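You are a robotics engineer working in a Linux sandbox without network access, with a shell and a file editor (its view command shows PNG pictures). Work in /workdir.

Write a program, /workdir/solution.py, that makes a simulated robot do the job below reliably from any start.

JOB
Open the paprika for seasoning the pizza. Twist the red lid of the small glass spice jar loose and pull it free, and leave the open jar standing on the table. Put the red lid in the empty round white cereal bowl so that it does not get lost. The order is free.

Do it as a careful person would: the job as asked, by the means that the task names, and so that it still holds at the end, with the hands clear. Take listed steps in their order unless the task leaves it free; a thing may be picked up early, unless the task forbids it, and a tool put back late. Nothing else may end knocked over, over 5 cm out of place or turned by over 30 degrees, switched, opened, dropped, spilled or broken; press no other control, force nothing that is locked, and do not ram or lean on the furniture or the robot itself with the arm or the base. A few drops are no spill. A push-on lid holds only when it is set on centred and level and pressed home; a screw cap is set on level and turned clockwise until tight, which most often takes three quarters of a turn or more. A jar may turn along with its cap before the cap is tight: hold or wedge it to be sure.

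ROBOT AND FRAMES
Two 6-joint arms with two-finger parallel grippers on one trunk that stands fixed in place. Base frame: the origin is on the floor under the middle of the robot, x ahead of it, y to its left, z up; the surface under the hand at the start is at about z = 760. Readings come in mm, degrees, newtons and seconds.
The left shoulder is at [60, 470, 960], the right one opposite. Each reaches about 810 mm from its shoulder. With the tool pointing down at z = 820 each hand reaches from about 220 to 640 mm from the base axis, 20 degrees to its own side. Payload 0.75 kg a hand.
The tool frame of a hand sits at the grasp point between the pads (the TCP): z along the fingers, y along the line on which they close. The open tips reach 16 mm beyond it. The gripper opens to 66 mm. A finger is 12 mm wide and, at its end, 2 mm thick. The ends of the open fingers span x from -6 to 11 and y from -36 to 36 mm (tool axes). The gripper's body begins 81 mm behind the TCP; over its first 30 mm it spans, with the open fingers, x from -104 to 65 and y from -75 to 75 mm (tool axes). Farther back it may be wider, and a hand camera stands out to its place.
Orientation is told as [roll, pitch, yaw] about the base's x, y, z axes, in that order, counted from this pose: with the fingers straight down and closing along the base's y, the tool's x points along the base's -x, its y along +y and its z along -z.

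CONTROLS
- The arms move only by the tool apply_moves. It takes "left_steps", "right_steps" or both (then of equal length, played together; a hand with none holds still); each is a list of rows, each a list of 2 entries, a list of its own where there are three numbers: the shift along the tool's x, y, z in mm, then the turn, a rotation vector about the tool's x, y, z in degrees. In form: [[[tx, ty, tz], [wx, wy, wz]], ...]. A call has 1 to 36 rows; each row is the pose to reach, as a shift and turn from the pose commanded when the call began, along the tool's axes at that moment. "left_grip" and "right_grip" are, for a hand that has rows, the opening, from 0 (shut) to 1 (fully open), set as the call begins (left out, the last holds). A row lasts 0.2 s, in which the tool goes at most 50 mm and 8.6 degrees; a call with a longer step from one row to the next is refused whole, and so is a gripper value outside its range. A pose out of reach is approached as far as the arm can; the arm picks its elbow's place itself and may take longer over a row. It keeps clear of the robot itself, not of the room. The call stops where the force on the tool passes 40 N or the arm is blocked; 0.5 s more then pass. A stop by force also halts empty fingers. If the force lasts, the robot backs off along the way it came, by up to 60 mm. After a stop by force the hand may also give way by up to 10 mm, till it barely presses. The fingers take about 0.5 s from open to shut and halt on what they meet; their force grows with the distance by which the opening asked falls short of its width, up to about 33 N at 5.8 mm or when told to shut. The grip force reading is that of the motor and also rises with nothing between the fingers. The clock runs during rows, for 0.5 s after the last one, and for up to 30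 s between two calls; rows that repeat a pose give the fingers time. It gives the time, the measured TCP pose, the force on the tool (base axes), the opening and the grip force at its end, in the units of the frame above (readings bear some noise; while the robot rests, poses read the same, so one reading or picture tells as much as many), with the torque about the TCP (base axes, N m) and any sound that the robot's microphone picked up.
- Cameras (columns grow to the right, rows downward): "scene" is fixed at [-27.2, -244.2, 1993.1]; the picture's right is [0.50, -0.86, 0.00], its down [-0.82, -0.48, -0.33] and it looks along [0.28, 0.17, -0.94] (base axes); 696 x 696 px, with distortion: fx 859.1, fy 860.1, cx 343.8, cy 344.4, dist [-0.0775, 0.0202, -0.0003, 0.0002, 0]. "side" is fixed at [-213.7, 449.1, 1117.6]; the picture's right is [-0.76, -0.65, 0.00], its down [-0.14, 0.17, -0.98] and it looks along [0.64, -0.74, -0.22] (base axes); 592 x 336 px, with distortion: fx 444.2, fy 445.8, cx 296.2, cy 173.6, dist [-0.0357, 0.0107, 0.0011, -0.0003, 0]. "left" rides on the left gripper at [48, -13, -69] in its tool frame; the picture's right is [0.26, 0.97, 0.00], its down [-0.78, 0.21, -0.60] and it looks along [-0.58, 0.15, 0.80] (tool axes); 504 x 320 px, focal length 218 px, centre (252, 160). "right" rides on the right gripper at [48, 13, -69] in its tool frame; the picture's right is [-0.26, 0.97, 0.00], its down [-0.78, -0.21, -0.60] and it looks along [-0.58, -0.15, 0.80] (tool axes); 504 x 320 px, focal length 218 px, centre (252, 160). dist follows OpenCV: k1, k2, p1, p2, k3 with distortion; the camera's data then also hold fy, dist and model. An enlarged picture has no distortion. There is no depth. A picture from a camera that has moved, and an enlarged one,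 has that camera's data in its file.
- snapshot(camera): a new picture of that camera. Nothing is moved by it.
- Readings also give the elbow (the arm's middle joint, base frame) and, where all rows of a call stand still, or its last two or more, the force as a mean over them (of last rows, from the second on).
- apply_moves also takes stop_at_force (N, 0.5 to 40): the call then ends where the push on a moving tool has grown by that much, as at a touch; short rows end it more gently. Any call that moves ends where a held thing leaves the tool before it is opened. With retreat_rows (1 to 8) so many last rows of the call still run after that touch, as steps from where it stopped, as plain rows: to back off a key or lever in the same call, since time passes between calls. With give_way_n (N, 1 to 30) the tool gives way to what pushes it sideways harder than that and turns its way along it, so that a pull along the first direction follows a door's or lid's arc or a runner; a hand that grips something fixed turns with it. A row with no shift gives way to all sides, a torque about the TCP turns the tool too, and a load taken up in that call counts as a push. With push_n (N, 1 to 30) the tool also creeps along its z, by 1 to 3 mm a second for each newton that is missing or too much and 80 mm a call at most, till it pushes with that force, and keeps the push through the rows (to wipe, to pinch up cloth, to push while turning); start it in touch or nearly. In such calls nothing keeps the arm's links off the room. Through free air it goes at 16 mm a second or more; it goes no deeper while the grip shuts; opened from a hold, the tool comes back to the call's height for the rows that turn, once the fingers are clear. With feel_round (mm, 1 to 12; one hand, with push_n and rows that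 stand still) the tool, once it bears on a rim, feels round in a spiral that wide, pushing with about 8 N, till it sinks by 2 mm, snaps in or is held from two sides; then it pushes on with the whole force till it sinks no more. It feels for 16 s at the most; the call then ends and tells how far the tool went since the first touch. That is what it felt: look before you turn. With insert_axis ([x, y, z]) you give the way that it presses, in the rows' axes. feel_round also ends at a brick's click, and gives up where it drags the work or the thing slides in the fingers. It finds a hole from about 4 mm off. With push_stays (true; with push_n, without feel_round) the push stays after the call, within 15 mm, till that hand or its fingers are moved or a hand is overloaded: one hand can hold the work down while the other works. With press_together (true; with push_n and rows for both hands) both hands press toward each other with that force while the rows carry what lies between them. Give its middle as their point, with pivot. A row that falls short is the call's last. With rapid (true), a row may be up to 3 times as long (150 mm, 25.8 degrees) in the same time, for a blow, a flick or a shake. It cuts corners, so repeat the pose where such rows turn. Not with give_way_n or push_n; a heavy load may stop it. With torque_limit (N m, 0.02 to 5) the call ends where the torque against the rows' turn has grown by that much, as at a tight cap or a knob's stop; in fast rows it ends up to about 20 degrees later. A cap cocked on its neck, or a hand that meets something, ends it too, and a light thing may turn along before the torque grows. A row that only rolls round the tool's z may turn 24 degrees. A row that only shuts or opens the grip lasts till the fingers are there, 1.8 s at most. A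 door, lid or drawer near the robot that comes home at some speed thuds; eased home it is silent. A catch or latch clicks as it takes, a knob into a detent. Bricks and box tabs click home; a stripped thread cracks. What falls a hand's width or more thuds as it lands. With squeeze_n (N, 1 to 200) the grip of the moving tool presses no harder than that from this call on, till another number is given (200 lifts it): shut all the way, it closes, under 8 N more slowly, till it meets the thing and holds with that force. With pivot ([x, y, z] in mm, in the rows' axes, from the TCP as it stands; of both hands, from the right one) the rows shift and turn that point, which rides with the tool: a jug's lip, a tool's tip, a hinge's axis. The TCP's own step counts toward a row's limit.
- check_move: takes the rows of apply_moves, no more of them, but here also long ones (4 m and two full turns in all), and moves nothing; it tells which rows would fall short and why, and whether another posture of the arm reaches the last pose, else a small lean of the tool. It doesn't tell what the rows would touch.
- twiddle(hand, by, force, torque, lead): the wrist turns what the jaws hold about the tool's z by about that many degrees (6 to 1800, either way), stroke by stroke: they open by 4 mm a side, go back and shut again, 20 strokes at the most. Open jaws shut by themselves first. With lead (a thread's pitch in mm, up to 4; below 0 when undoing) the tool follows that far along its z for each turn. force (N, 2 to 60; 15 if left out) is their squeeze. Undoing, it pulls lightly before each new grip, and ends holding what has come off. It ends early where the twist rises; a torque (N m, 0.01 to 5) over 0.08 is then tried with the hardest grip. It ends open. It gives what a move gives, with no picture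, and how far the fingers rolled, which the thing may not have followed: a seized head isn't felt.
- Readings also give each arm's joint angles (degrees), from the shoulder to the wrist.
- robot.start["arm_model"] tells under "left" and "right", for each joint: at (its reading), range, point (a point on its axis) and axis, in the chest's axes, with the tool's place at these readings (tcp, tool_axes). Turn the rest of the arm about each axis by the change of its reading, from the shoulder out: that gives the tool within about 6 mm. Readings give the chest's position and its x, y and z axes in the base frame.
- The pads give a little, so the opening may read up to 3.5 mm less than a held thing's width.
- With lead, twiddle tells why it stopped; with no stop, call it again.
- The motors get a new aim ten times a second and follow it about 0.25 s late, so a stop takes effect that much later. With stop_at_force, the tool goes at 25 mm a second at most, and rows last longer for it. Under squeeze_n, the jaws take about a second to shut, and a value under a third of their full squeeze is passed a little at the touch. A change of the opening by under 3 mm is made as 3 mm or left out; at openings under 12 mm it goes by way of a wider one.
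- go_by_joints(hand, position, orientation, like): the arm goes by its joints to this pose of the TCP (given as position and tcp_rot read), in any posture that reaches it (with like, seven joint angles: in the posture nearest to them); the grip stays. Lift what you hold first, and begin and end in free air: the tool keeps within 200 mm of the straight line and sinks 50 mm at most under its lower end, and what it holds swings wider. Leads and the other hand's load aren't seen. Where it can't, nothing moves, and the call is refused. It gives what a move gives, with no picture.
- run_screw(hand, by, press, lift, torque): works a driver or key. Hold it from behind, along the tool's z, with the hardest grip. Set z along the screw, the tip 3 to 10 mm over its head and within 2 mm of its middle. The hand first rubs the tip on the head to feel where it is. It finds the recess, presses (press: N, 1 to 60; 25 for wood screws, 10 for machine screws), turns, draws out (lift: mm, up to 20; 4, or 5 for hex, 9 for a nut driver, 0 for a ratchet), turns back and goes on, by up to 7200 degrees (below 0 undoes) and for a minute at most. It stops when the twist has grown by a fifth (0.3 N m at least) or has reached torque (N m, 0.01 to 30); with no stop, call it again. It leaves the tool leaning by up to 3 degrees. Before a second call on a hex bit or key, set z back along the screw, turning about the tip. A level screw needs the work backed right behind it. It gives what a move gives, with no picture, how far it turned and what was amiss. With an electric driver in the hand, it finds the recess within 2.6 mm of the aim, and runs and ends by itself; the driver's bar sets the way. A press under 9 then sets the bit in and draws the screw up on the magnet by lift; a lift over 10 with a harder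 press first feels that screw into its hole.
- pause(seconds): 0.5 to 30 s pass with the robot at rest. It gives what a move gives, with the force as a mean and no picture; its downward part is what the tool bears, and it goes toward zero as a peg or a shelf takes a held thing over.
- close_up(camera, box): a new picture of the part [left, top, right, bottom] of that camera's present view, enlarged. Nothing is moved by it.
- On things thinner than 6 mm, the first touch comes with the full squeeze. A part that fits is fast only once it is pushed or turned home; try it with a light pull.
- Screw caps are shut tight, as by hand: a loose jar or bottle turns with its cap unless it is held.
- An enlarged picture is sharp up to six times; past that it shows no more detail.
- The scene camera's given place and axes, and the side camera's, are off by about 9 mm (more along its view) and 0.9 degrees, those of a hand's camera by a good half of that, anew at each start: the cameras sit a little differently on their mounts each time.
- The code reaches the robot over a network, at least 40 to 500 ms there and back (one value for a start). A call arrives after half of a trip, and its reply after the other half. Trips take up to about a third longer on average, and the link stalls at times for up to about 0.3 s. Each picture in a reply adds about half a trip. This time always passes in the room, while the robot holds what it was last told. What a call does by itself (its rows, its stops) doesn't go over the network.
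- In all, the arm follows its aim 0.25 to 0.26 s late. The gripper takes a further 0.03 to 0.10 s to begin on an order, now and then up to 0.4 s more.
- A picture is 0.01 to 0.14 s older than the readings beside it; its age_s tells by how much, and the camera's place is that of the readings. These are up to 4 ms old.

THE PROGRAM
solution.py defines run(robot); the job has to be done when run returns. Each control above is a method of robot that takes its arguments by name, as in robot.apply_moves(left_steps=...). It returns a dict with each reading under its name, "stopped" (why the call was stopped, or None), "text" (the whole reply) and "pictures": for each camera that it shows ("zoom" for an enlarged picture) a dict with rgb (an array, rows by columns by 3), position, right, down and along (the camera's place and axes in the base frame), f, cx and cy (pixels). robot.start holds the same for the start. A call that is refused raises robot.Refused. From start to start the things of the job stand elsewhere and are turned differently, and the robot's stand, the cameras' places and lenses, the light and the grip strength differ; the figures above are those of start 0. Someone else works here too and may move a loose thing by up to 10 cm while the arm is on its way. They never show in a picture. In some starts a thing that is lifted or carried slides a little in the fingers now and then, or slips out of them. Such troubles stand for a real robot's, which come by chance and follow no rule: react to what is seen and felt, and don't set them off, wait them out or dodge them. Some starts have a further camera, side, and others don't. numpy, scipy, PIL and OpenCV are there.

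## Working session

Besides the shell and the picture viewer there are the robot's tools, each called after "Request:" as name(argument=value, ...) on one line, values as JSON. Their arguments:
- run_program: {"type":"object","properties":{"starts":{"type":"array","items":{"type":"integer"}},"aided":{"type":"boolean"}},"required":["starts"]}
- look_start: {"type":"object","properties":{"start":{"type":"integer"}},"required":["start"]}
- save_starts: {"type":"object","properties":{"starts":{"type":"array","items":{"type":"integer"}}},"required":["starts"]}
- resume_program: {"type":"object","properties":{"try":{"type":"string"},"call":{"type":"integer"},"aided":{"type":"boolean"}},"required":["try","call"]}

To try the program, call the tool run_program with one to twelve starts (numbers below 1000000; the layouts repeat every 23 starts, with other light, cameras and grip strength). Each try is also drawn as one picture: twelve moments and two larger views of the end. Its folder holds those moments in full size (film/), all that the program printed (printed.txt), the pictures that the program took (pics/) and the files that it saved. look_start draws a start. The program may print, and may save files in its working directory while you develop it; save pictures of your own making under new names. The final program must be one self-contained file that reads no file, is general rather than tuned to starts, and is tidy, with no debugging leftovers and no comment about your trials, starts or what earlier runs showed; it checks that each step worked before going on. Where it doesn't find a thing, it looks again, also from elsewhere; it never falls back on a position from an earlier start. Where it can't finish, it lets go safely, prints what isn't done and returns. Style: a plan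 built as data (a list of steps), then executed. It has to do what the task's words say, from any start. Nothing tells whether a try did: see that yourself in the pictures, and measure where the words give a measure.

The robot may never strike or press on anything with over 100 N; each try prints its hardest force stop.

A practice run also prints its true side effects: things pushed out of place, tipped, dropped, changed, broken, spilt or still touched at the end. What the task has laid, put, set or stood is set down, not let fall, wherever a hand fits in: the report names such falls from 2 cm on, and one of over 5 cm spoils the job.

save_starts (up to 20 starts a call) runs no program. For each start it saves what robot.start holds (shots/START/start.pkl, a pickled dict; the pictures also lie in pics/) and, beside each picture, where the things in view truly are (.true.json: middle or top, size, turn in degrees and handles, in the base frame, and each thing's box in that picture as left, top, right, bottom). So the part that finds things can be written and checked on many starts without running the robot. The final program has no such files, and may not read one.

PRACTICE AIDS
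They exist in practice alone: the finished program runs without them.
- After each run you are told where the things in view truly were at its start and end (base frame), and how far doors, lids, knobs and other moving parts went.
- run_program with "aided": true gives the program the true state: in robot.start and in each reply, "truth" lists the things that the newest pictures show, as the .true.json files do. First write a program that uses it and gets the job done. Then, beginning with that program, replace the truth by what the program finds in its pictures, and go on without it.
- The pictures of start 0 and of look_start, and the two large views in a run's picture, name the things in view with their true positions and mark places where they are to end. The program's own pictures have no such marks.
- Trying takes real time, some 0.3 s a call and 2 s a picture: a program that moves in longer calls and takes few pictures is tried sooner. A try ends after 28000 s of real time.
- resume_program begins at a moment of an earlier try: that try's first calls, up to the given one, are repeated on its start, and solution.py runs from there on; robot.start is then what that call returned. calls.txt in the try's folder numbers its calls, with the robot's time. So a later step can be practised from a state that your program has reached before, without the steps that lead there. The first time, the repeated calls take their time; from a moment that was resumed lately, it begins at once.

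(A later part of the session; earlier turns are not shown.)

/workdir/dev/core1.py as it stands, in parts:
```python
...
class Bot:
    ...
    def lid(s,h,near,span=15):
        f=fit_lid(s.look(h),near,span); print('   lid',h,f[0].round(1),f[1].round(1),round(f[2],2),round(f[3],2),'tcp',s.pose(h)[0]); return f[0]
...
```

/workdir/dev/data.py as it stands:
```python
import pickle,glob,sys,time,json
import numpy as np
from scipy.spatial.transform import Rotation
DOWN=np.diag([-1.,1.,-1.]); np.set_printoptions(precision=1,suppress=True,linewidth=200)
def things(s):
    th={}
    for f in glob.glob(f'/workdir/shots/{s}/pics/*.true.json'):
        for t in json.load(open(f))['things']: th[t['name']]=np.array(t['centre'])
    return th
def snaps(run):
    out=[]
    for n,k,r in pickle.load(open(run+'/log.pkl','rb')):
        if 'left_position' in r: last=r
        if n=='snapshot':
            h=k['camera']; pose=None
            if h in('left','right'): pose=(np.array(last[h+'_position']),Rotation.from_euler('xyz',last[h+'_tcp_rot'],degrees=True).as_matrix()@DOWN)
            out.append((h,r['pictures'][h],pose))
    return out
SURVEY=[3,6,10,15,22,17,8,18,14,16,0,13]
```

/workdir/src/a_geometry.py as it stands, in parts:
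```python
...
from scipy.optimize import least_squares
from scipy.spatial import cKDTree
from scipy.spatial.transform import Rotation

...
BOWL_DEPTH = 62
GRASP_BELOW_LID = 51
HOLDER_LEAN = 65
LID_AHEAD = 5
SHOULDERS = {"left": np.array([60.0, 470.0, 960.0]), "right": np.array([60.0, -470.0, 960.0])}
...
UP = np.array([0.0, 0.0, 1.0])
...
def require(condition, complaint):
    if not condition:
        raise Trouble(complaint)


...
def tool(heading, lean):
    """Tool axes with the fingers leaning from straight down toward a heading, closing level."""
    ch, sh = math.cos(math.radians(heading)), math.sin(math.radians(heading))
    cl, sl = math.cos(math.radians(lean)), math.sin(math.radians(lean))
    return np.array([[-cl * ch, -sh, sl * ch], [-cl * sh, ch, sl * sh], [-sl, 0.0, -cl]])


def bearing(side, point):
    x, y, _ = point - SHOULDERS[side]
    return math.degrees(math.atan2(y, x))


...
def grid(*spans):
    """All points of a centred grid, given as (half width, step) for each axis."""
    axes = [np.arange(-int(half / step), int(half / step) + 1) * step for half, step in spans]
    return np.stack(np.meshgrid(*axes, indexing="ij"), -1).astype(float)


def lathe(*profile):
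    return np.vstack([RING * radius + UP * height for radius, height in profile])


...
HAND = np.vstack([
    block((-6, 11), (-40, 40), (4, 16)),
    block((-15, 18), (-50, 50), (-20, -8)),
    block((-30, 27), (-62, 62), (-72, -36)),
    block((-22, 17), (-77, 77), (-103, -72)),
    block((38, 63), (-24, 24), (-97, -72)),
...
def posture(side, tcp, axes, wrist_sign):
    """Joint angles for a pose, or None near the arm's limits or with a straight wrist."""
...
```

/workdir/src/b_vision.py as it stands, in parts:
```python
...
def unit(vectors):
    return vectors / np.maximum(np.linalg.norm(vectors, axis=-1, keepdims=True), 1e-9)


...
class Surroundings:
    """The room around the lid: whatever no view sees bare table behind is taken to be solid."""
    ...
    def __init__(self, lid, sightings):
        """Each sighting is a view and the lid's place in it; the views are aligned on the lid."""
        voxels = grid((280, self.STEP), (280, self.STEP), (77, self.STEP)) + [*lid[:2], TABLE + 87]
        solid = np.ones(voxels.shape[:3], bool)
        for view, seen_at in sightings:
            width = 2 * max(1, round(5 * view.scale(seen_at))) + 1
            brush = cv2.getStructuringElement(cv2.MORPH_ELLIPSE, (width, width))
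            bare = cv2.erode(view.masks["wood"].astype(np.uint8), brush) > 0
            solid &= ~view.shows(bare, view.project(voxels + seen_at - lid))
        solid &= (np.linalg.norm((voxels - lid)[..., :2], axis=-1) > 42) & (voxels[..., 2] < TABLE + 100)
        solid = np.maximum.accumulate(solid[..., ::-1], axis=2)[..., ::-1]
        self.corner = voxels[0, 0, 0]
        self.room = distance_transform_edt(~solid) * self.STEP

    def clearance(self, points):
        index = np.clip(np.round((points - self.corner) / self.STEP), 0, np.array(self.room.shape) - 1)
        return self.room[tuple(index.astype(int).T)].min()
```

View /tmp/m0.png

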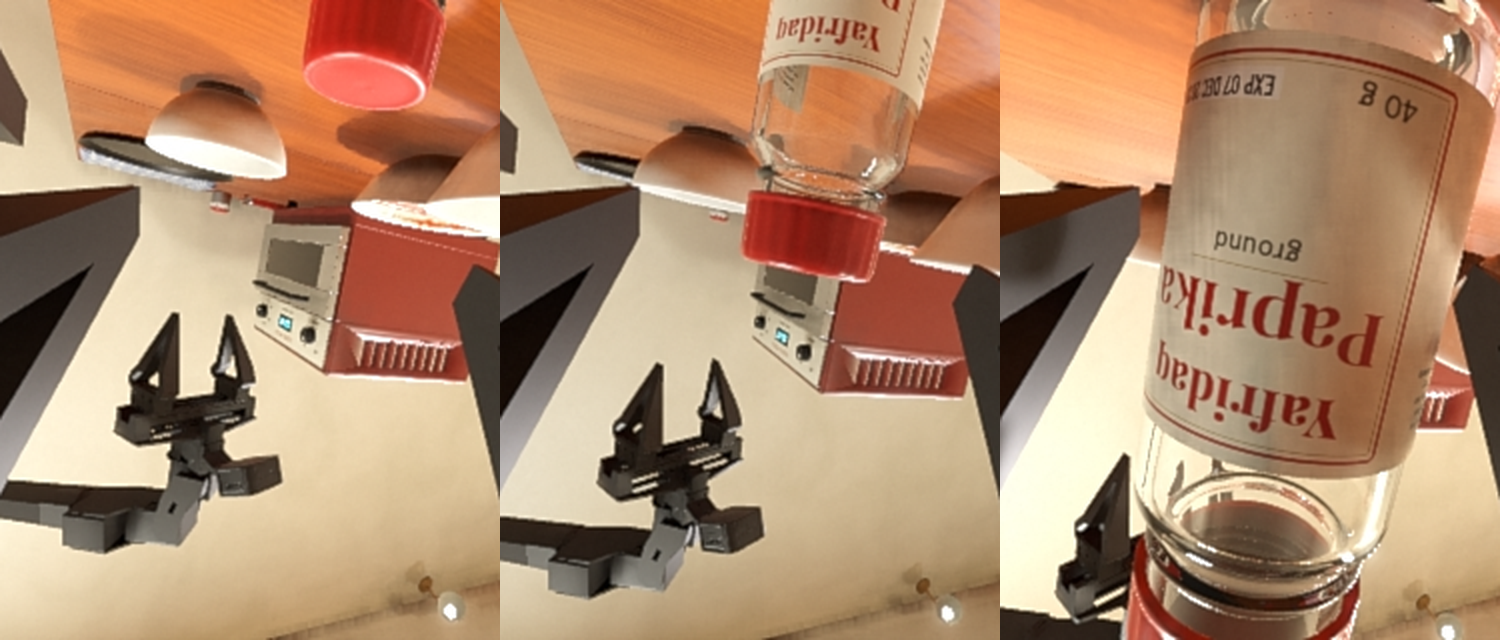

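```bash
cd /workdir; ls runs/006_start1 runs/003_start17; grep -ril "out of place\|side effect" runs --include=*.txt | head; tail -5 runs/006_start1/printed.txt; sed -n 1,60p runs/006_start1/printed.txt | cut -c1-220
```

```text
runs/003_start17:
calls.txt
film
film.png
log.pkl
pics
printed.txt
solution.py

runs/006_start1:
calls.txt
film
film.png
log.pkl
pics
printed.txt
solution.py
131 r grip at [341.6  48.  863.7] err [ 1.1 -0.5  0.9] [-0.3 -0.4  0.1] F [-14.5, -16.2, 1.7] M [0.2, -0.23, -0.26] gap 66.0  
132 r up at [345.2  33.8 889.3] err [ -2.8  -1.6 -25.1] [-2.   1.4  0.2] F [-2.4, -2.0, -8.1] M [0.27, -0.22, -0.28] gap 66.0  
133 r back at [332.7  28.9 904.6] err [  2.7  -1.6 -17.4] [-1.7  0.6 -0.1] F [11.3, 17.9, -3.1] M [-0.37, 0.25, -0.01] gap 66.0  
134 r go at [334.4  37.4 893.5] err [ 3.3 -0.1  5.4] [ 0.  -0.5 -0.2] F [2.7, 1.7, 6.0] M [-0.35, 0.25, -0.06] gap 66.0  
   TRUE [('spice jar', [340.0, 46.0, 810.0], -136.0, 0), ('lid', [340.0, 46.0, 858.0], 11.0, 0)]
1 r go at [ 380.4 -249.2 1004. ] err [0.4 0.8 4. ] [ 0.3 -0.6  0.2] F [-3.5, -1.6, 2.2] M [0.0, -0.09, -0.02] gap 66.0  
2 l go at [381.3 248.2 992. ] err [ 1.3 -1.8 -8. ] [0.  1.3 0.3] F [14.5, -10.6, 3.1] M [0.32, 0.24, 0.01] gap 66.0  
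cal left (array([-4.7,  1.8,  8.8]), array([-0.4, -0.1,  0.7]), np.float64(1.0))
cal right (array([ 3.4, -3.8, -2. ]), array([ 0. , -0. , -0.5]), np.float64(0.9833333333333333))
7 l joints at [315.5 107.9 928.9] err [  1.3   1.1 -14.7] [1.9 1.2 0.2] F [8.8, -10.1, -7.2] M [0.28, 0.06, 0.21] gap 66.0  
   q [ 46.   3.   0. 137. -42. -30.  29.] [46.3, 4.9, 0.0, 136.2, -42.9, -29.0, 29.1]
   lid left [351.5  49.4 856.3] [-5.6  1.3] 0.6 0.69 tcp [314.9 107.7 928.8]
10 l go at [327.5 101.8 872. ] err [-3.7  2.  -4.6] [ 0.9  0.6 -0.1] F [-6.2, 5.1, 6.6] M [0.41, 0.1, -0.01] gap 66.0  
   lid left [355.5  48.1 857. ] [-2.6  1.4] 0.98 0.91 tcp [327.8 101.6 872.2]
13 l go at [332.7  97.1 823.9] err [-4.1  2.8 -4.4] [ 1.   0.7 -0. ] F [-6.6, 6.4, 8.1] M [0.37, 0.12, -0.04] gap 66.0  
14 l go at [349.2  70.2 815.7] err [-1.9  3.8 -4.3] [ 0.7  0.4 -0.1] F [-6.7, 8.3, 7.2] M [-0.3, -0.14, -0.07] gap 66.0  
15 l go at [353.6  50.9 807. ] err [-2.8  4.1 -3.6] [ 0.7  0.3 -0.1] F [-5.9, 9.1, 6.8] M [-0.28, -0.12, -0.15] gap 66.0  
18 l grip at [353.6  50.3 806.1] err [-2.8  3.5 -4.5] [ 0.8  0.5 -0.1] F [-6.7, 7.2, 7.0] M [-0.33, -0.03, -0.03] gap 39.0  
   TRUE [('spice jar', [340.0, 49.0, 810.0], -136.0, 0), ('lid', [340.0, 49.0, 855.0], -136.0, 0)]
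20 r go at [316.4   4.  948.7] err [ 0.9 -5.   1.1] [-0.6 -0.2  0. ] F [-5.9, -14.8, 0.2] M [-0.34, 0.27, -0.04] gap 66.0  
   lid right [339.9  56.4 857.7] [6.2 0.8] 0.92 0.98 tcp [316.5   4.4 949. ]
23 r go at [331.   33.6 891.3] err [ 0.8 -6.1  0.6] [-0.7 -0.2 -0.1] F [-7.2, -15.1, 2.5] M [-0.37, 0.23, -0.06] gap 66.0  
   lid right [340.9  51.9 857.4] [3.6 2.3] 0.94 0.98 tcp [331.   34.2 891.2]
26 r go at [336.1  45.4 872.9] err [ 0.8 -3.6 -0.5] [-0.6 -0.2 -0.1] F [-7.3, -16.0, 3.3] M [-0.41, 0.26, -0.06] gap 66.0  
   lid right [341.   50.5 857.5] [3.1 0.5] 0.92 0.96 tcp [336.2  45.8 873.2]
29 r go at [339.1  47.7 865.3] err [ 0.6 -3.2  3.8] [-0.2 -0.4  0. ] F [-9.1, -15.9, 6.6] M [-0.43, 0.23, 0.06] gap 65.7  
grasp call 29
31 r grip at [339.4  48.2 863.3] err [ 0.9 -2.7  1.8] [-0.6 -0.6 -0. ] F [-8.7, -19.4, 3.4] M [0.41, 0.08, 0.18] gap 37.8  
32 r twist at [344.9  49.8 864.4] err [ 3.4 -0.5  4.9] [ 0.1 -1.5  0. ] F [-14.0, -16.1, 3.1] M [0.43, -0.61, -0.4] gap 37.8  
32 l hold at [354.9  49.1 806.1] err [-1.5  2.3 -4.5] [0.4 1.1 0.4] F [-1.9, 2.2, 5.6] M [-0.03, 0.23, 0.04] gap 39.0  
   TRUE [('spice jar', [341.0, 48.0, 810.0], -135.0, 1), ('lid', [341.0, 48.0, 855.0], -80.0, 1)]
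35 r grip at [343.8  49.7 861.7] err [ 2.3 -0.6  2.2] [-0.1 -1.  -0. ] F [-5.5, -8.4, 2.7] M [0.06, -0.36, -0.21] gap 65.7  
36 r up at [344.6  34.8 889.7] err [ -3.2  -1.2 -21.9] [-1.7  0.8  0.2] F [3.7, 6.8, -7.6] M [0.26, -0.21, -0.31] gap 65.7  
37 r back at [331.1  30.  902. ] err [  1.3  -1.  -17.3] [-1.7  0.9 -0.1] F [10.7, 19.1, -4.0] M [-0.36, 0.26, -0.03] gap 65.7  
38 r go at [333.4  38.4 888.4] err [ 1.3 -0.9  3.6] [-0.  -0.2 -0.1] F [-1.1, -5.2, 5.2] M [-0.38, 0.26, -0.11] gap 65.7  
   TRUE [('spice jar', [341.0, 47.0, 810.0], -136.0, 0), ('lid', [341.0, 47.0, 855.0], -80.0, 0)]
40 r go at [334.4  40.5 870.4] err [-0.5 -2.6 -0. ] [-0.5  0.   0. ] F [-7.8, -14.2, 3.6] M [-0.43, 0.18, -0.05] gap 65.7  
   lid right [341.7  50.  858. ] [3.4 2.8] 0.92 0.92 tcp [334.6  40.8 870.7]
43 r go at [340.4  46.6 864.2] err [-0.1 -2.9  2.7] [-0.4 -0.3  0.2] F [-7.6, -15.9, 5.1] M [-0.41, 0.18, 0.12] gap 65.4  
grasp call 43
44 r grip at [341.   46.9 862.3] err [ 0.5 -2.6  0.8] [-0.4 -0.4 -0.2] F [-4.9, -10.5, 6.0] M [-0.48, 0.41, -0.06] gap 38.1  
45 r twist at [346.5  48.2 863.6] err [ 3.9 -1.4  2.6] [ 0.2 -1.7  0.5] F [-14.2, -16.4, 0.1] M [0.54, -0.81, -0.43] gap 38.1  
45 l hold at [355.2  48.9 806.3] err [-1.2  2.1 -4.3] [0.3 1.3 0.6] F [-0.7, 0.9, 3.9] M [-0.04, 0.4, 0.07] gap 39.0  
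   TRUE [('spice jar', [342.0, 47.0, 810.0], -135.0, 1), ('lid', [342.0, 48.0, 856.0], -24.0, 1)]
47 r grip at [344.5  48.6 863.2] err [ 1.9 -1.   2.2] [-0.  -0.7 -0.1] F [-9.7, -11.8, 1.3] M [0.18, -0.24, -0.32] gap 66.0  
48 r up at [345.8  33.6 886.9] err [ -2.7  -1.8 -25.2] [-2.1  1.2  0.2] F [-2.4, -1.4, -9.9] M [0.26, -0.22, -0.29] gap 66.0  
49 r back at [332.2  28.7 902.5] err [  1.7  -1.8 -17.3] [-1.7  0.6  0.1] F [10.5, 18.3, -4.3] M [-0.35, 0.24, -0.03] gap 66.0  
50 r go at [334.   35.8 886.7] err [ 0.8 -2.8  0.3] [-0.7 -0.2  0.1] F [-6.1, -13.3, 3.5] M [-0.4, 0.25, -0.08] gap 66.0  
   TRUE [('spice jar', [341.0, 47.0, 810.0], -136.0, 0), ('lid', [341.0, 47.0, 856.0], -24.0, 0)]
52 r go at [336.7  41.  874.3] err [ 0.6 -3.4  0.2] [-0.8 -0.2  0.1] F [-7.2, -14.8, 3.2] M [-0.34, 0.26, -0.06] gap 66.0  
   lid right [341.8  49.7 859.1] [2.9 1.1] 0.94 0.96 tcp [336.9  41.4 874.6]
55 r go at [340.1  46.7 864.5] err [ 0.7 -3.3  2. ] [-0.6 -0.3  0.1] F [-7.9, -16.8, 3.9] M [-0.28, 0.18, -0.01] gap 66.0  
grasp call 55
56 r grip at [340.7  47.3 864.3] err [ 1.3 -2.7  1.8] [-0.5 -0.3  0. ] F [-8.0, -16.7, 2.1] M [0.28, -0.31, 0.05] gap 38.1  
57 r twist at [345.8  49.2 865.5] err [ 4.  -0.3  4.3] [ 0.4 -1.5  0.2] F [-13.3, -15.4, 1.9] M [0.56, -0.67, -0.42] gap 38.1  
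57 l hold at [355.3  48.8 806.3] err [-1.1  2.  -4.3] [0.3 1.3 0.5] F [-0.4, -0.2, 3.9] M [-0.05, 0.31, 0.08] gap 39.0  
   TRUE [('spice jar', [342.0, 47.0, 810.0], -135.0, 1), ('lid', [342.0, 47.0, 856.0], 32.0, 1)]
59 r grip at [344.2  48.6 863.6] err [ 2.4 -0.9  2.4] [-0.  -0.9  0.2] F [-5.8, -7.9, 2.6] M [0.23, -0.21, -0.29] gap 66.0  
60 r up at [345.4  32.7 888.1] err [ -3.1  -2.5 -25.2] [-2.2  1.1  0.4] F [-2.1, -1.7, -8.5] M [0.24, -0.21, -0.26] gap 66.0  
61 r back at [331.6  29.6 904.5] err [  1.1  -0.6 -16.5] [-1.7  0.5 -0.1] F [10.0, 17.1, -4.6] M [0.16, 0.0, -0.06] gap 66.0  
62 r go at [334.   36.7 889.7] err [ 1.6 -1.8  3.2] [-0.4 -0.4 -0.2] F [-1.8, -6.0, 4.8] M [-0.39, 0.29, -0.06] gap 66.0  
   TRUE [('spice jar', [341.0, 47.0, 810.0], -136.0, 0), ('lid', [341.0, 47.0, 856.0], 32.0, 0)]
64 r go at [335.4  39.3 872.3] err [ 0.1 -3.8 -0.1] [-0.8 -0.2 -0.1] F [-7.0, -15.2, 2.9] M [-0.46, 0.21, -0.07] gap 66.0  
   lid right [342.2  49.8 859.5] [3.7 3. ] 0.94 0.9 tcp [335.6  39.7 872.6]
67 r go at [340.3  47.1 864.4] err [ 0.  -3.3  1.2] [-0.7 -0.3 -0. ] F [-7.4, -16.1, 5.0] M [-0.36, 0.2, 0.01] gap 66.0  
```

```bash
cd /workdir; python3 - <<'E'
s=open('src/a_geometry.py').read()
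s=s.replace("GRASP_BELOW_LID = 51\n","HOLD_BELOW_LID = 51\nCARRY_BELOW_LID = 32\n")
s=s.replace("from scipy.spatial import cKDTree\n","")
open('src/a_geometry.py','w').write(s)
E
cat > src/c_planning.py <<'E'
# ---------------------------------------------------------------- planning

Stroke = namedtuple("Stroke", "cost lean start span")
Carry = namedtuple("Carry", "cost side axes")
Tactic = namedtuple("Tactic", "cost shift heading stroke carry")

JAR_FOOT = lathe((22, -70), (22, -30))
HOLDING_WAY = ((130, 110), (130, 51), (60, 46), (30, 15), (0, 0))


def crowding(room):
    """The cost of passing things with so little clearance."""
    return math.inf if room < 7 else 4 * max(0, 28 - room)


def hand_room(surroundings, side, places, axes, wrist_sign):
    """A hand's least clearance at these places, or -1 if one is out of its reach."""
    if not all(posture(side, tcp, axes, wrist_sign) for tcp in places):
        return -1
    hand = HAND @ axes.T
    return surroundings.clearance(np.vstack([hand[hand[:, 2] < 90] + tcp for tcp in places]))


def strokes_at(lid):
    """The strokes that the right arm can make on a lid there, cheapest first.

    A stroke that draws the wrist in makes the soft shoulder sag, so it costs more.
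    """
    outward = bearing("right", lid)
    strokes = []
    for lean in (38, 45):
        reachable = {heading for heading in range(0, 171, 10)
                     if posture("right", lid + 10 * UP, tool(heading, lean), 1)}
        for start, span in itertools.product(reachable, (60, 50, 40)):
            if reachable.issuperset(range(start, start + span + 1, 10)):
                cost = (60 - span) + max(0, outward - start - 5) + (lean - 38) / 2
                strokes.append(Stroke(cost, lean, start, span))
    return sorted(strokes)


def best_carry(surroundings, lid, shift):
    """The best grasp from above for carrying the jar by shift."""
    way = [lid + share * shift for share in np.linspace(0, 1, 8)]
    if surroundings.clearance(np.vstack([JAR_FOOT + place for place in way])) < 14:
        return Carry(math.inf, None, None)
    options = []
    for side, lean, swing in itertools.product(SHOULDERS, (22, 30, 38, 46, 54), range(-60, 61, 15)):
        axes = tool(bearing(side, lid + shift / 2) + swing, lean)
        places = [place - CARRY_BELOW_LID * UP for place in way]
        places += [place - 110 * axes[:, 2] for place in (way[0], way[-1])]
        room = hand_room(surroundings, side, places, axes, 1)
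        options.append(Carry(crowding(room) + abs(swing) / 5 + abs(lean - 30) / 2, side, axes))
    return min(options, key=lambda option: option.cost)


def choose_tactic(surroundings, lid, nearest_x):
    """Where to stand the jar for the twisting, from which side to hold it, and with which stroke."""
    options = []
    for shift in grid((160, 20), (160, 20), (0, 1)).reshape(-1, 3):
        distance = np.linalg.norm(shift)
        strokes = strokes_at(lid + shift) if lid[0] + shift[0] >= nearest_x else []
        here = []
        for heading in range(-160, 51, 10):
            stroke = next((s for s in strokes if 120 <= s.start - heading <= 240 - s.span), None)
            if stroke:
                axes = tool(heading, HOLDER_LEAN)
                way = [lid + shift - back * axes[:, 2] + (up - HOLD_BELOW_LID) * UP for back, up in HOLDING_WAY]
                cost = stroke.cost + crowding(hand_room(surroundings, "left", way, axes, -1))
                cost += abs(stroke.start + stroke.span / 2 - heading - 180) / 10 + 0.2 * distance + 25 * (distance > 0)
                here.append(Tactic(cost, shift, heading, stroke, None))
        options += sorted(here, key=lambda tactic: tactic.cost)[:1]
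    best = Tactic(math.inf, None, None, None, None)
    for tactic in sorted(options, key=lambda tactic: tactic.cost):
        if tactic.cost < best.cost and tactic.shift.any():
            carry = best_carry(surroundings, lid, tactic.shift)
            tactic = tactic._replace(cost=tactic.cost + carry.cost, carry=carry)
        if tactic.cost < best.cost:
            best = tactic
    require(best.cost < math.inf, "there is no room to hold the jar")
    return best


def vantage(side, point, swing, distance):
    """A pose from which a hand's camera looks down at a point, as steeply as the arm allows."""
    for lean, share in itertools.product((15, 25, 35, 45), (1, 0.5, 0)):
        axes = tool(bearing(side, point) + share * swing, lean)
        if posture(side, point - distance * axes[:, 2], axes, 1):
            return point - distance * axes[:, 2], axes
    return None


def steep_axes(side, point, room):
    """Nearly upright tool axes that reach a point; room tells the clearance of the hand's points."""
    options = []
    for lean, swing in itertools.product((8, 14, 20, 26, 32, 38), range(-90, 91, 15)):
        axes = tool(bearing(side, point) + swing, lean)
        if posture(side, point, axes, 1) and posture(side, point + 130 * UP, axes, 1):
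            cost = lean + abs(swing) / 8 + 2 * max(0, 35 - room(HAND @ axes.T + point))
            options.append((cost, axes))
    require(options, f"the place is out of the {side} hand's reach")
    return min(options, key=lambda option: option[0])[1]


E
cat > dev/t6.py <<'E'
for f in 'a_geometry b_vision c_planning'.split(): exec(open(f'/workdir/src/{f}.py').read())
exec(open('/workdir/dev/data.py').read())
def true_sur(th):
    s=Surroundings.__new__(Surroundings); lid=th['lid']; V=grid((280,7),(280,7),(77,7))+[*lid[:2],847]; solid=np.zeros(V.shape[:3],bool); S=th['salt shaker']
    for c,r,z in((S,27,853),(th['small bowl'],82,860),(S+[216,-52,0],100,800)): solid|=(np.linalg.norm((V-c)[...,:2],axis=-1)<r)&(V[...,2]<z)
    solid|=(np.linalg.norm((V-S-[214,-255,0])[...,:2],axis=-1,ord=3.5)<112)&(V[...,2]<860)
    s.corner=V[0,0,0]; s.room=distance_transform_edt(~solid)*7; return s
def hl(R): return round(math.degrees(math.atan2(R[1,2],R[0,2]))),round(math.degrees(math.acos(-R[2,2])))
if __name__=='__main__':
  for s in range(23):
    th=things(s); t=time.time(); sur=true_sur(th); J=th['lid']; B=th['small bowl']
    try:
        T=choose_tactic(sur,J,min(J[0],B[0])-15)
        print(s,J[:2],f'c{T.cost:.0f} shift {T.shift[:2]} h {T.heading} stroke {T.stroke[1:]}',T.carry and (round(T.carry.cost),T.carry.side,hl(T.carry.axes)),'bowl',B[:2],hl(steep_axes('right',np.array([*B[:2],788]),lambda p:99)),f't {time.time()-t:.1f}')
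    except Trouble as e: print(s,e)
E
python3 dev/t6.py
```

```text
0 [364.  38.] c1 shift [0. 0.] h -80 stroke (38, 60, 60) None bowl [ 334. -140.] (50, 8) t 0.3
1 [338.  48.] c3 shift [0. 0.] h -60 stroke (38, 60, 60) None bowl [ 388. -327.] (24, 8) t 0.3
2 [425.  87.] c40 shift [-20. -60.] h -80 stroke (38, 50, 60) (0, 'left', (-49, 30)) bowl [ 409. -172.] (40, 8) t 0.2
3 [499. 116.] c203 shift [-100. -100.] h -50 stroke (45, 70, 50) (60, 'left', (-46, 22)) bowl [ 408. -110.] (46, 8) t 0.2
4 [445. 135.] c57 shift [   0. -120.] h -100 stroke (38, 40, 60) (0, 'left', (-46, 30)) bowl [ 502. -164.] (35, 8) t 0.1
5 [325.  29.] c0 shift [0. 0.] h -90 stroke (38, 60, 60) None bowl [ 384. -121.] (47, 8) t 0.3
6 [490. 134.] c203 shift [-20. -80.] h -100 stroke (45, 30, 50) (73, 'left', (-87, 30)) bowl [350. -36.] (56, 8) t 0.3
7 [441. 136.] c61 shift [-60. -40.] h -110 stroke (45, 40, 60) (3, 'left', (-60, 30)) bowl [383. -55.] (52, 8) t 0.2
8 [379. 111.] c34 shift [0. 0.] h -70 stroke (45, 50, 40) None bowl [345. -29.] (57, 8) t 0.2
9 [324.  37.] c0 shift [0. 0.] h -90 stroke (38, 60, 60) None bowl [ 350. -113.] (51, 8) t 0.3
10 [371.  96.] c50 shift [-20. -40.] h -50 stroke (38, 70, 50) (3, 'right', (46, 30)) bowl [ 342. -140.] (49, 8) t 0.4
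11 [458.  32.] c44 shift [-60.   0.] h -70 stroke (38, 50, 60) (3, 'left', (-35, 30)) bowl [ 322. -125.] (53, 8) t 0.6
12 [432. 111.] c52 shift [  20. -100.] h -100 stroke (38, 40, 60) (0, 'left', (-47, 30)) bowl [ 470. -129.] (40, 8) t 0.1
13 [418.  96.] c40 shift [0. 0.] h -90 stroke (45, 30, 50) None bowl [440. -60.] (47, 14) t 0.1
14 [372. 146.] c51 shift [  20. -100.] h -100 stroke (38, 50, 60) (3, 'left', (-64, 30)) bowl [ 513. -163.] (34, 8) t 0.2
15 [452. 153.] c136 shift [ -80. -120.] h -60 stroke (38, 60, 60) (79, 'left', (-62, 22)) bowl [ 370. -105.] (50, 8) t 0.4
16 [477. 172.] c58 shift [ -80. -140.] h -100 stroke (38, 50, 60) (0, 'left', (-44, 30)) bowl [ 393. -120.] (46, 8) t 0.1
17 there is no room to hold the jar
18 [421.  64.] c32 shift [0. 0.] h -70 stroke (38, 50, 40) None bowl [ 500. -255.] (26, 8) t 0.1
19 [385. 113.] c46 shift [  0. -60.] h -70 stroke (38, 50, 60) (3, 'left', (-65, 30)) bowl [ 384. -129.] (46, 8) t 0.2
20 [363. 103.] c23 shift [0. 0.] h -90 stroke (45, 40, 60) None bowl [ 433. -157.] (40, 8) t 0.2
21 [367.  84.] c18 shift [0. 0.] h -90 stroke (38, 40, 60) None bowl [437. -97.] (45, 8) t 0.2
22 [487. 172.] c242 shift [-140.  -80.] h -70 stroke (38, 50, 50) (91, 'left', (-58, 22)) bowl [353. -31.] (56, 8) t 0.2
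```

```bash
cd /workdir; cat > /tmp/t.py <<'E'
exec(open('/workdir/dev/t6.py').read().split("if __name__")[0])
img=np.full((2*420,3*480,3),255,np.uint8)
for i,s in enumerate([3,6,15,17,22,7]):
    th=things(s); J=th['lid']; S=th['salt shaker']; B=th['small bowl']
    o=np.array([(i%3)*480,(i//3)*420])
    def P(p): return tuple((o+np.array([(330-p[1])*.8,(730-p[0])*.8])).astype(int).tolist())
    for c,r,col in((J,21.5,(0,0,255)),(S,21,(0,0,0)),(B,75,(255,0,0)),(S+[216,-52,0],94,(0,160,0)),(S+[214,-255,0],108,(100,100,100))): cv2.circle(img,P(c),int(r*.8),col,2)
    cv2.line(img,P([S[0]-190,330]),P([S[0]-190,-250]),(0,120,200),1)
    for h in SHOULDERS:
        d=unit((SHOULDERS[h]-J)*[1,1,0]); cv2.line(img,P(J),P(J+d*120),(200,0,200),1)
    cv2.putText(img,str(s),tuple((o+[10,30]).tolist()),0,1,(0,0,0),2)
    print(s,J[:2],'S-J',(S-J)[:2],'B-J',(B-J)[:2])
cv2.imwrite('/tmp/m0.png',img)
E
python3 /tmp/t.py
```

```text
3 [499. 116.] S-J [-79.  54.] B-J [ -91. -226.]
6 [490. 134.] S-J [-70.  86.] B-J [-140. -170.]
15 [452. 153.] S-J [-32.  67.] B-J [ -82. -258.]
17 [488. -35.] S-J [-18. 305.] B-J [-136.  -10.]
22 [487. 172.] S-J [-67.  48.] B-J [-134. -203.]
7 [441. 136.] S-J [-21. 234.] B-J [ -58. -191.]
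```

View /tmp/m0.png

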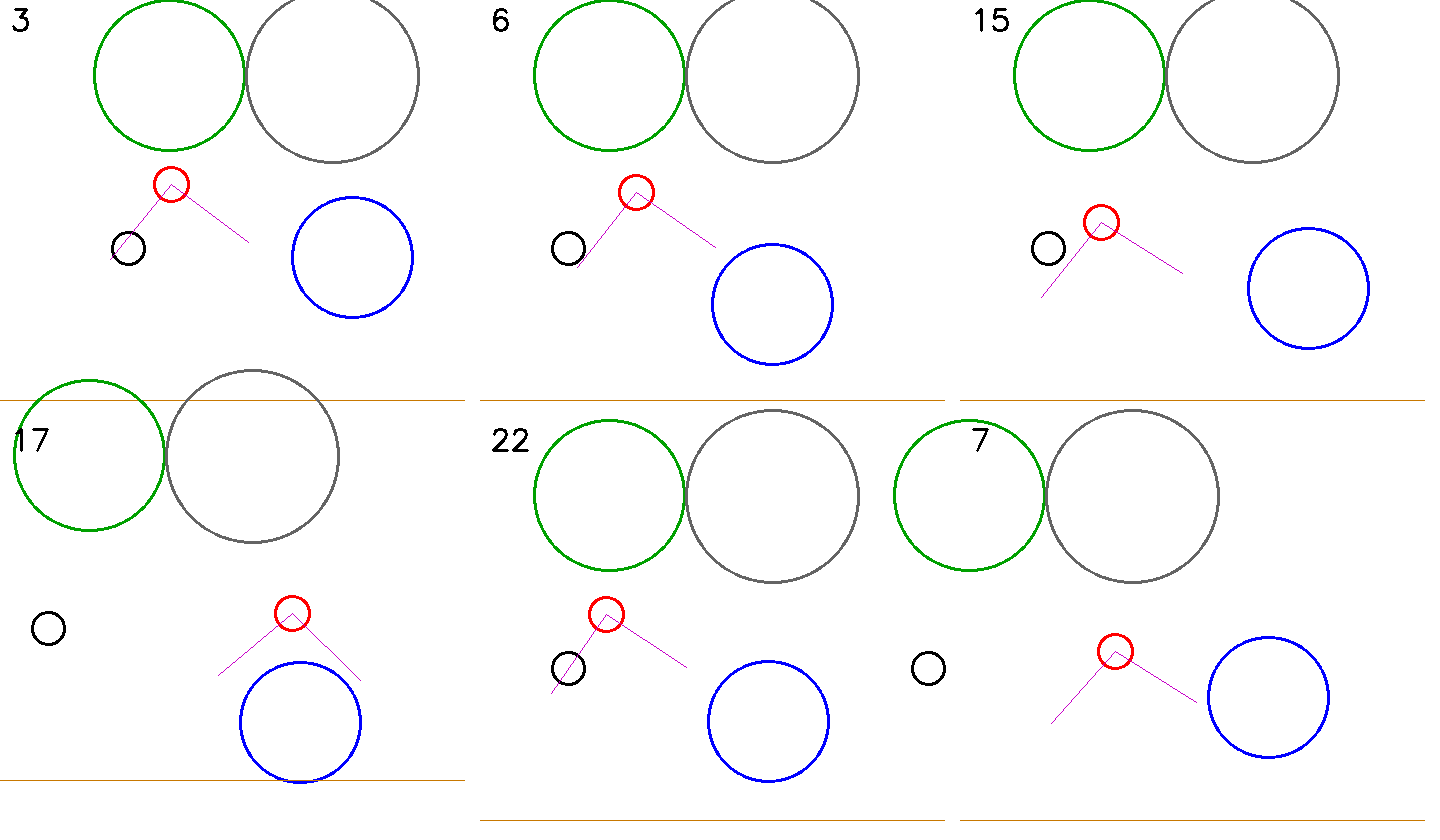

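```bash
cd /workdir; sed -i 's/(22, 30, 38, 46, 54), range(-60, 61, 15)/range(8, 57, 6), range(-60, 61, 15)/; s/abs(lean - 30) \/ 2, side/abs(lean - 20) \/ 3, side/' src/c_planning.py; sed -i 's/CARRY_BELOW_LID = 32/CARRY_BELOW_LID = 30/' src/a_geometry.py; sed -i 's/(voxels\[..., 2\] < TABLE + 100)/(voxels[..., 2] < TABLE + 92)/' src/b_vision.py; sed -i 's/(S,27,853),(th\[.small bowl.\],82,860)/(S,27,853),(th["small bowl"],82,842)/; s/<112)&(V\[...,2\]<860)/<112)\&(V[...,2]<853)/' dev/t6.py; python3 dev/t6.py | cut -c1-120
```

```text
0 [364.  38.] c1 shift [0. 0.] h -80 stroke (38, 60, 60) None bowl [ 334. -140.] (50, 8) t 0.4
1 [338.  48.] c3 shift [0. 0.] h -60 stroke (38, 60, 60) None bowl [ 388. -327.] (24, 8) t 0.3
2 [425.  87.] c40 shift [-20. -60.] h -80 stroke (38, 50, 60) (0, 'left', (-49, 20)) bowl [ 409. -172.] (40, 8) t 0.2
3 [499. 116.] c199 shift [-100. -100.] h -50 stroke (45, 70, 50) (56, 'left', (-46, 20)) bowl [ 408. -110.] (46, 8) t 0.
4 [445. 135.] c57 shift [   0. -120.] h -100 stroke (38, 40, 60) (0, 'left', (-46, 20)) bowl [ 502. -164.] (35, 8) t 0.1
5 [325.  29.] c0 shift [0. 0.] h -90 stroke (38, 60, 60) None bowl [ 384. -121.] (47, 8) t 0.3
6 [490. 134.] c182 shift [-20. -80.] h -100 stroke (45, 30, 50) (51, 'left', (-42, 14)) bowl [350. -36.] (56, 8) t 0.4
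7 [441. 136.] c58 shift [-60. -40.] h -110 stroke (45, 40, 60) (0, 'left', (-45, 20)) bowl [383. -55.] (52, 8) t 0.3
8 [379. 111.] c34 shift [0. 0.] h -70 stroke (45, 50, 40) None bowl [345. -29.] (57, 8) t 0.2
9 [324.  37.] c0 shift [0. 0.] h -90 stroke (38, 60, 60) None bowl [ 350. -113.] (51, 8) t 0.3
10 [371.  96.] c51 shift [-20. -40.] h -50 stroke (38, 70, 50) (4, 'right', (61, 32)) bowl [ 342. -140.] (49, 8) t 0.6
11 [458.  32.] c38 shift [-40. -20.] h -90 stroke (38, 50, 60) (3, 'left', (-35, 20)) bowl [ 322. -125.] (53, 8) t 0.5
12 [432. 111.] c52 shift [  20. -100.] h -100 stroke (38, 40, 60) (0, 'left', (-47, 20)) bowl [ 470. -129.] (40, 8) t 0.
13 [418.  96.] c40 shift [0. 0.] h -90 stroke (45, 30, 50) None bowl [440. -60.] (47, 14) t 0.1
14 [372. 146.] c48 shift [  20. -100.] h -100 stroke (38, 50, 60) (0, 'left', (-49, 20)) bowl [ 513. -163.] (34, 8) t 0.
15 [452. 153.] c104 shift [ -80. -120.] h -60 stroke (38, 60, 60) (47, 'left', (-47, 8)) bowl [ 370. -105.] (50, 8) t 0.
16 [477. 172.] c58 shift [ -80. -140.] h -100 stroke (38, 50, 60) (0, 'left', (-44, 20)) bowl [ 393. -120.] (46, 8) t 0.
17 [488. -35.] c86 shift [0. 0.] h -90 stroke (38, 40, 60) None bowl [352. -45.] (56, 8) t 0.4
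18 [421.  64.] c32 shift [0. 0.] h -70 stroke (38, 50, 40) None bowl [ 500. -255.] (26, 8) t 0.2
19 [385. 113.] c43 shift [  0. -60.] h -70 stroke (38, 50, 60) (0, 'left', (-50, 20)) bowl [ 384. -129.] (46, 8) t 0.2
20 [363. 103.] c23 shift [0. 0.] h -90 stroke (45, 40, 60) None bowl [ 433. -157.] (40, 8) t 0.2
21 [367.  84.] c18 shift [0. 0.] h -90 stroke (38, 40, 60) None bowl [437. -97.] (45, 8) t 0.2
22 [487. 172.] c212 shift [-140.  -80.] h -70 stroke (38, 50, 50) (61, 'left', (-58, 14)) bowl [353. -31.] (56, 8) t 0.3
```

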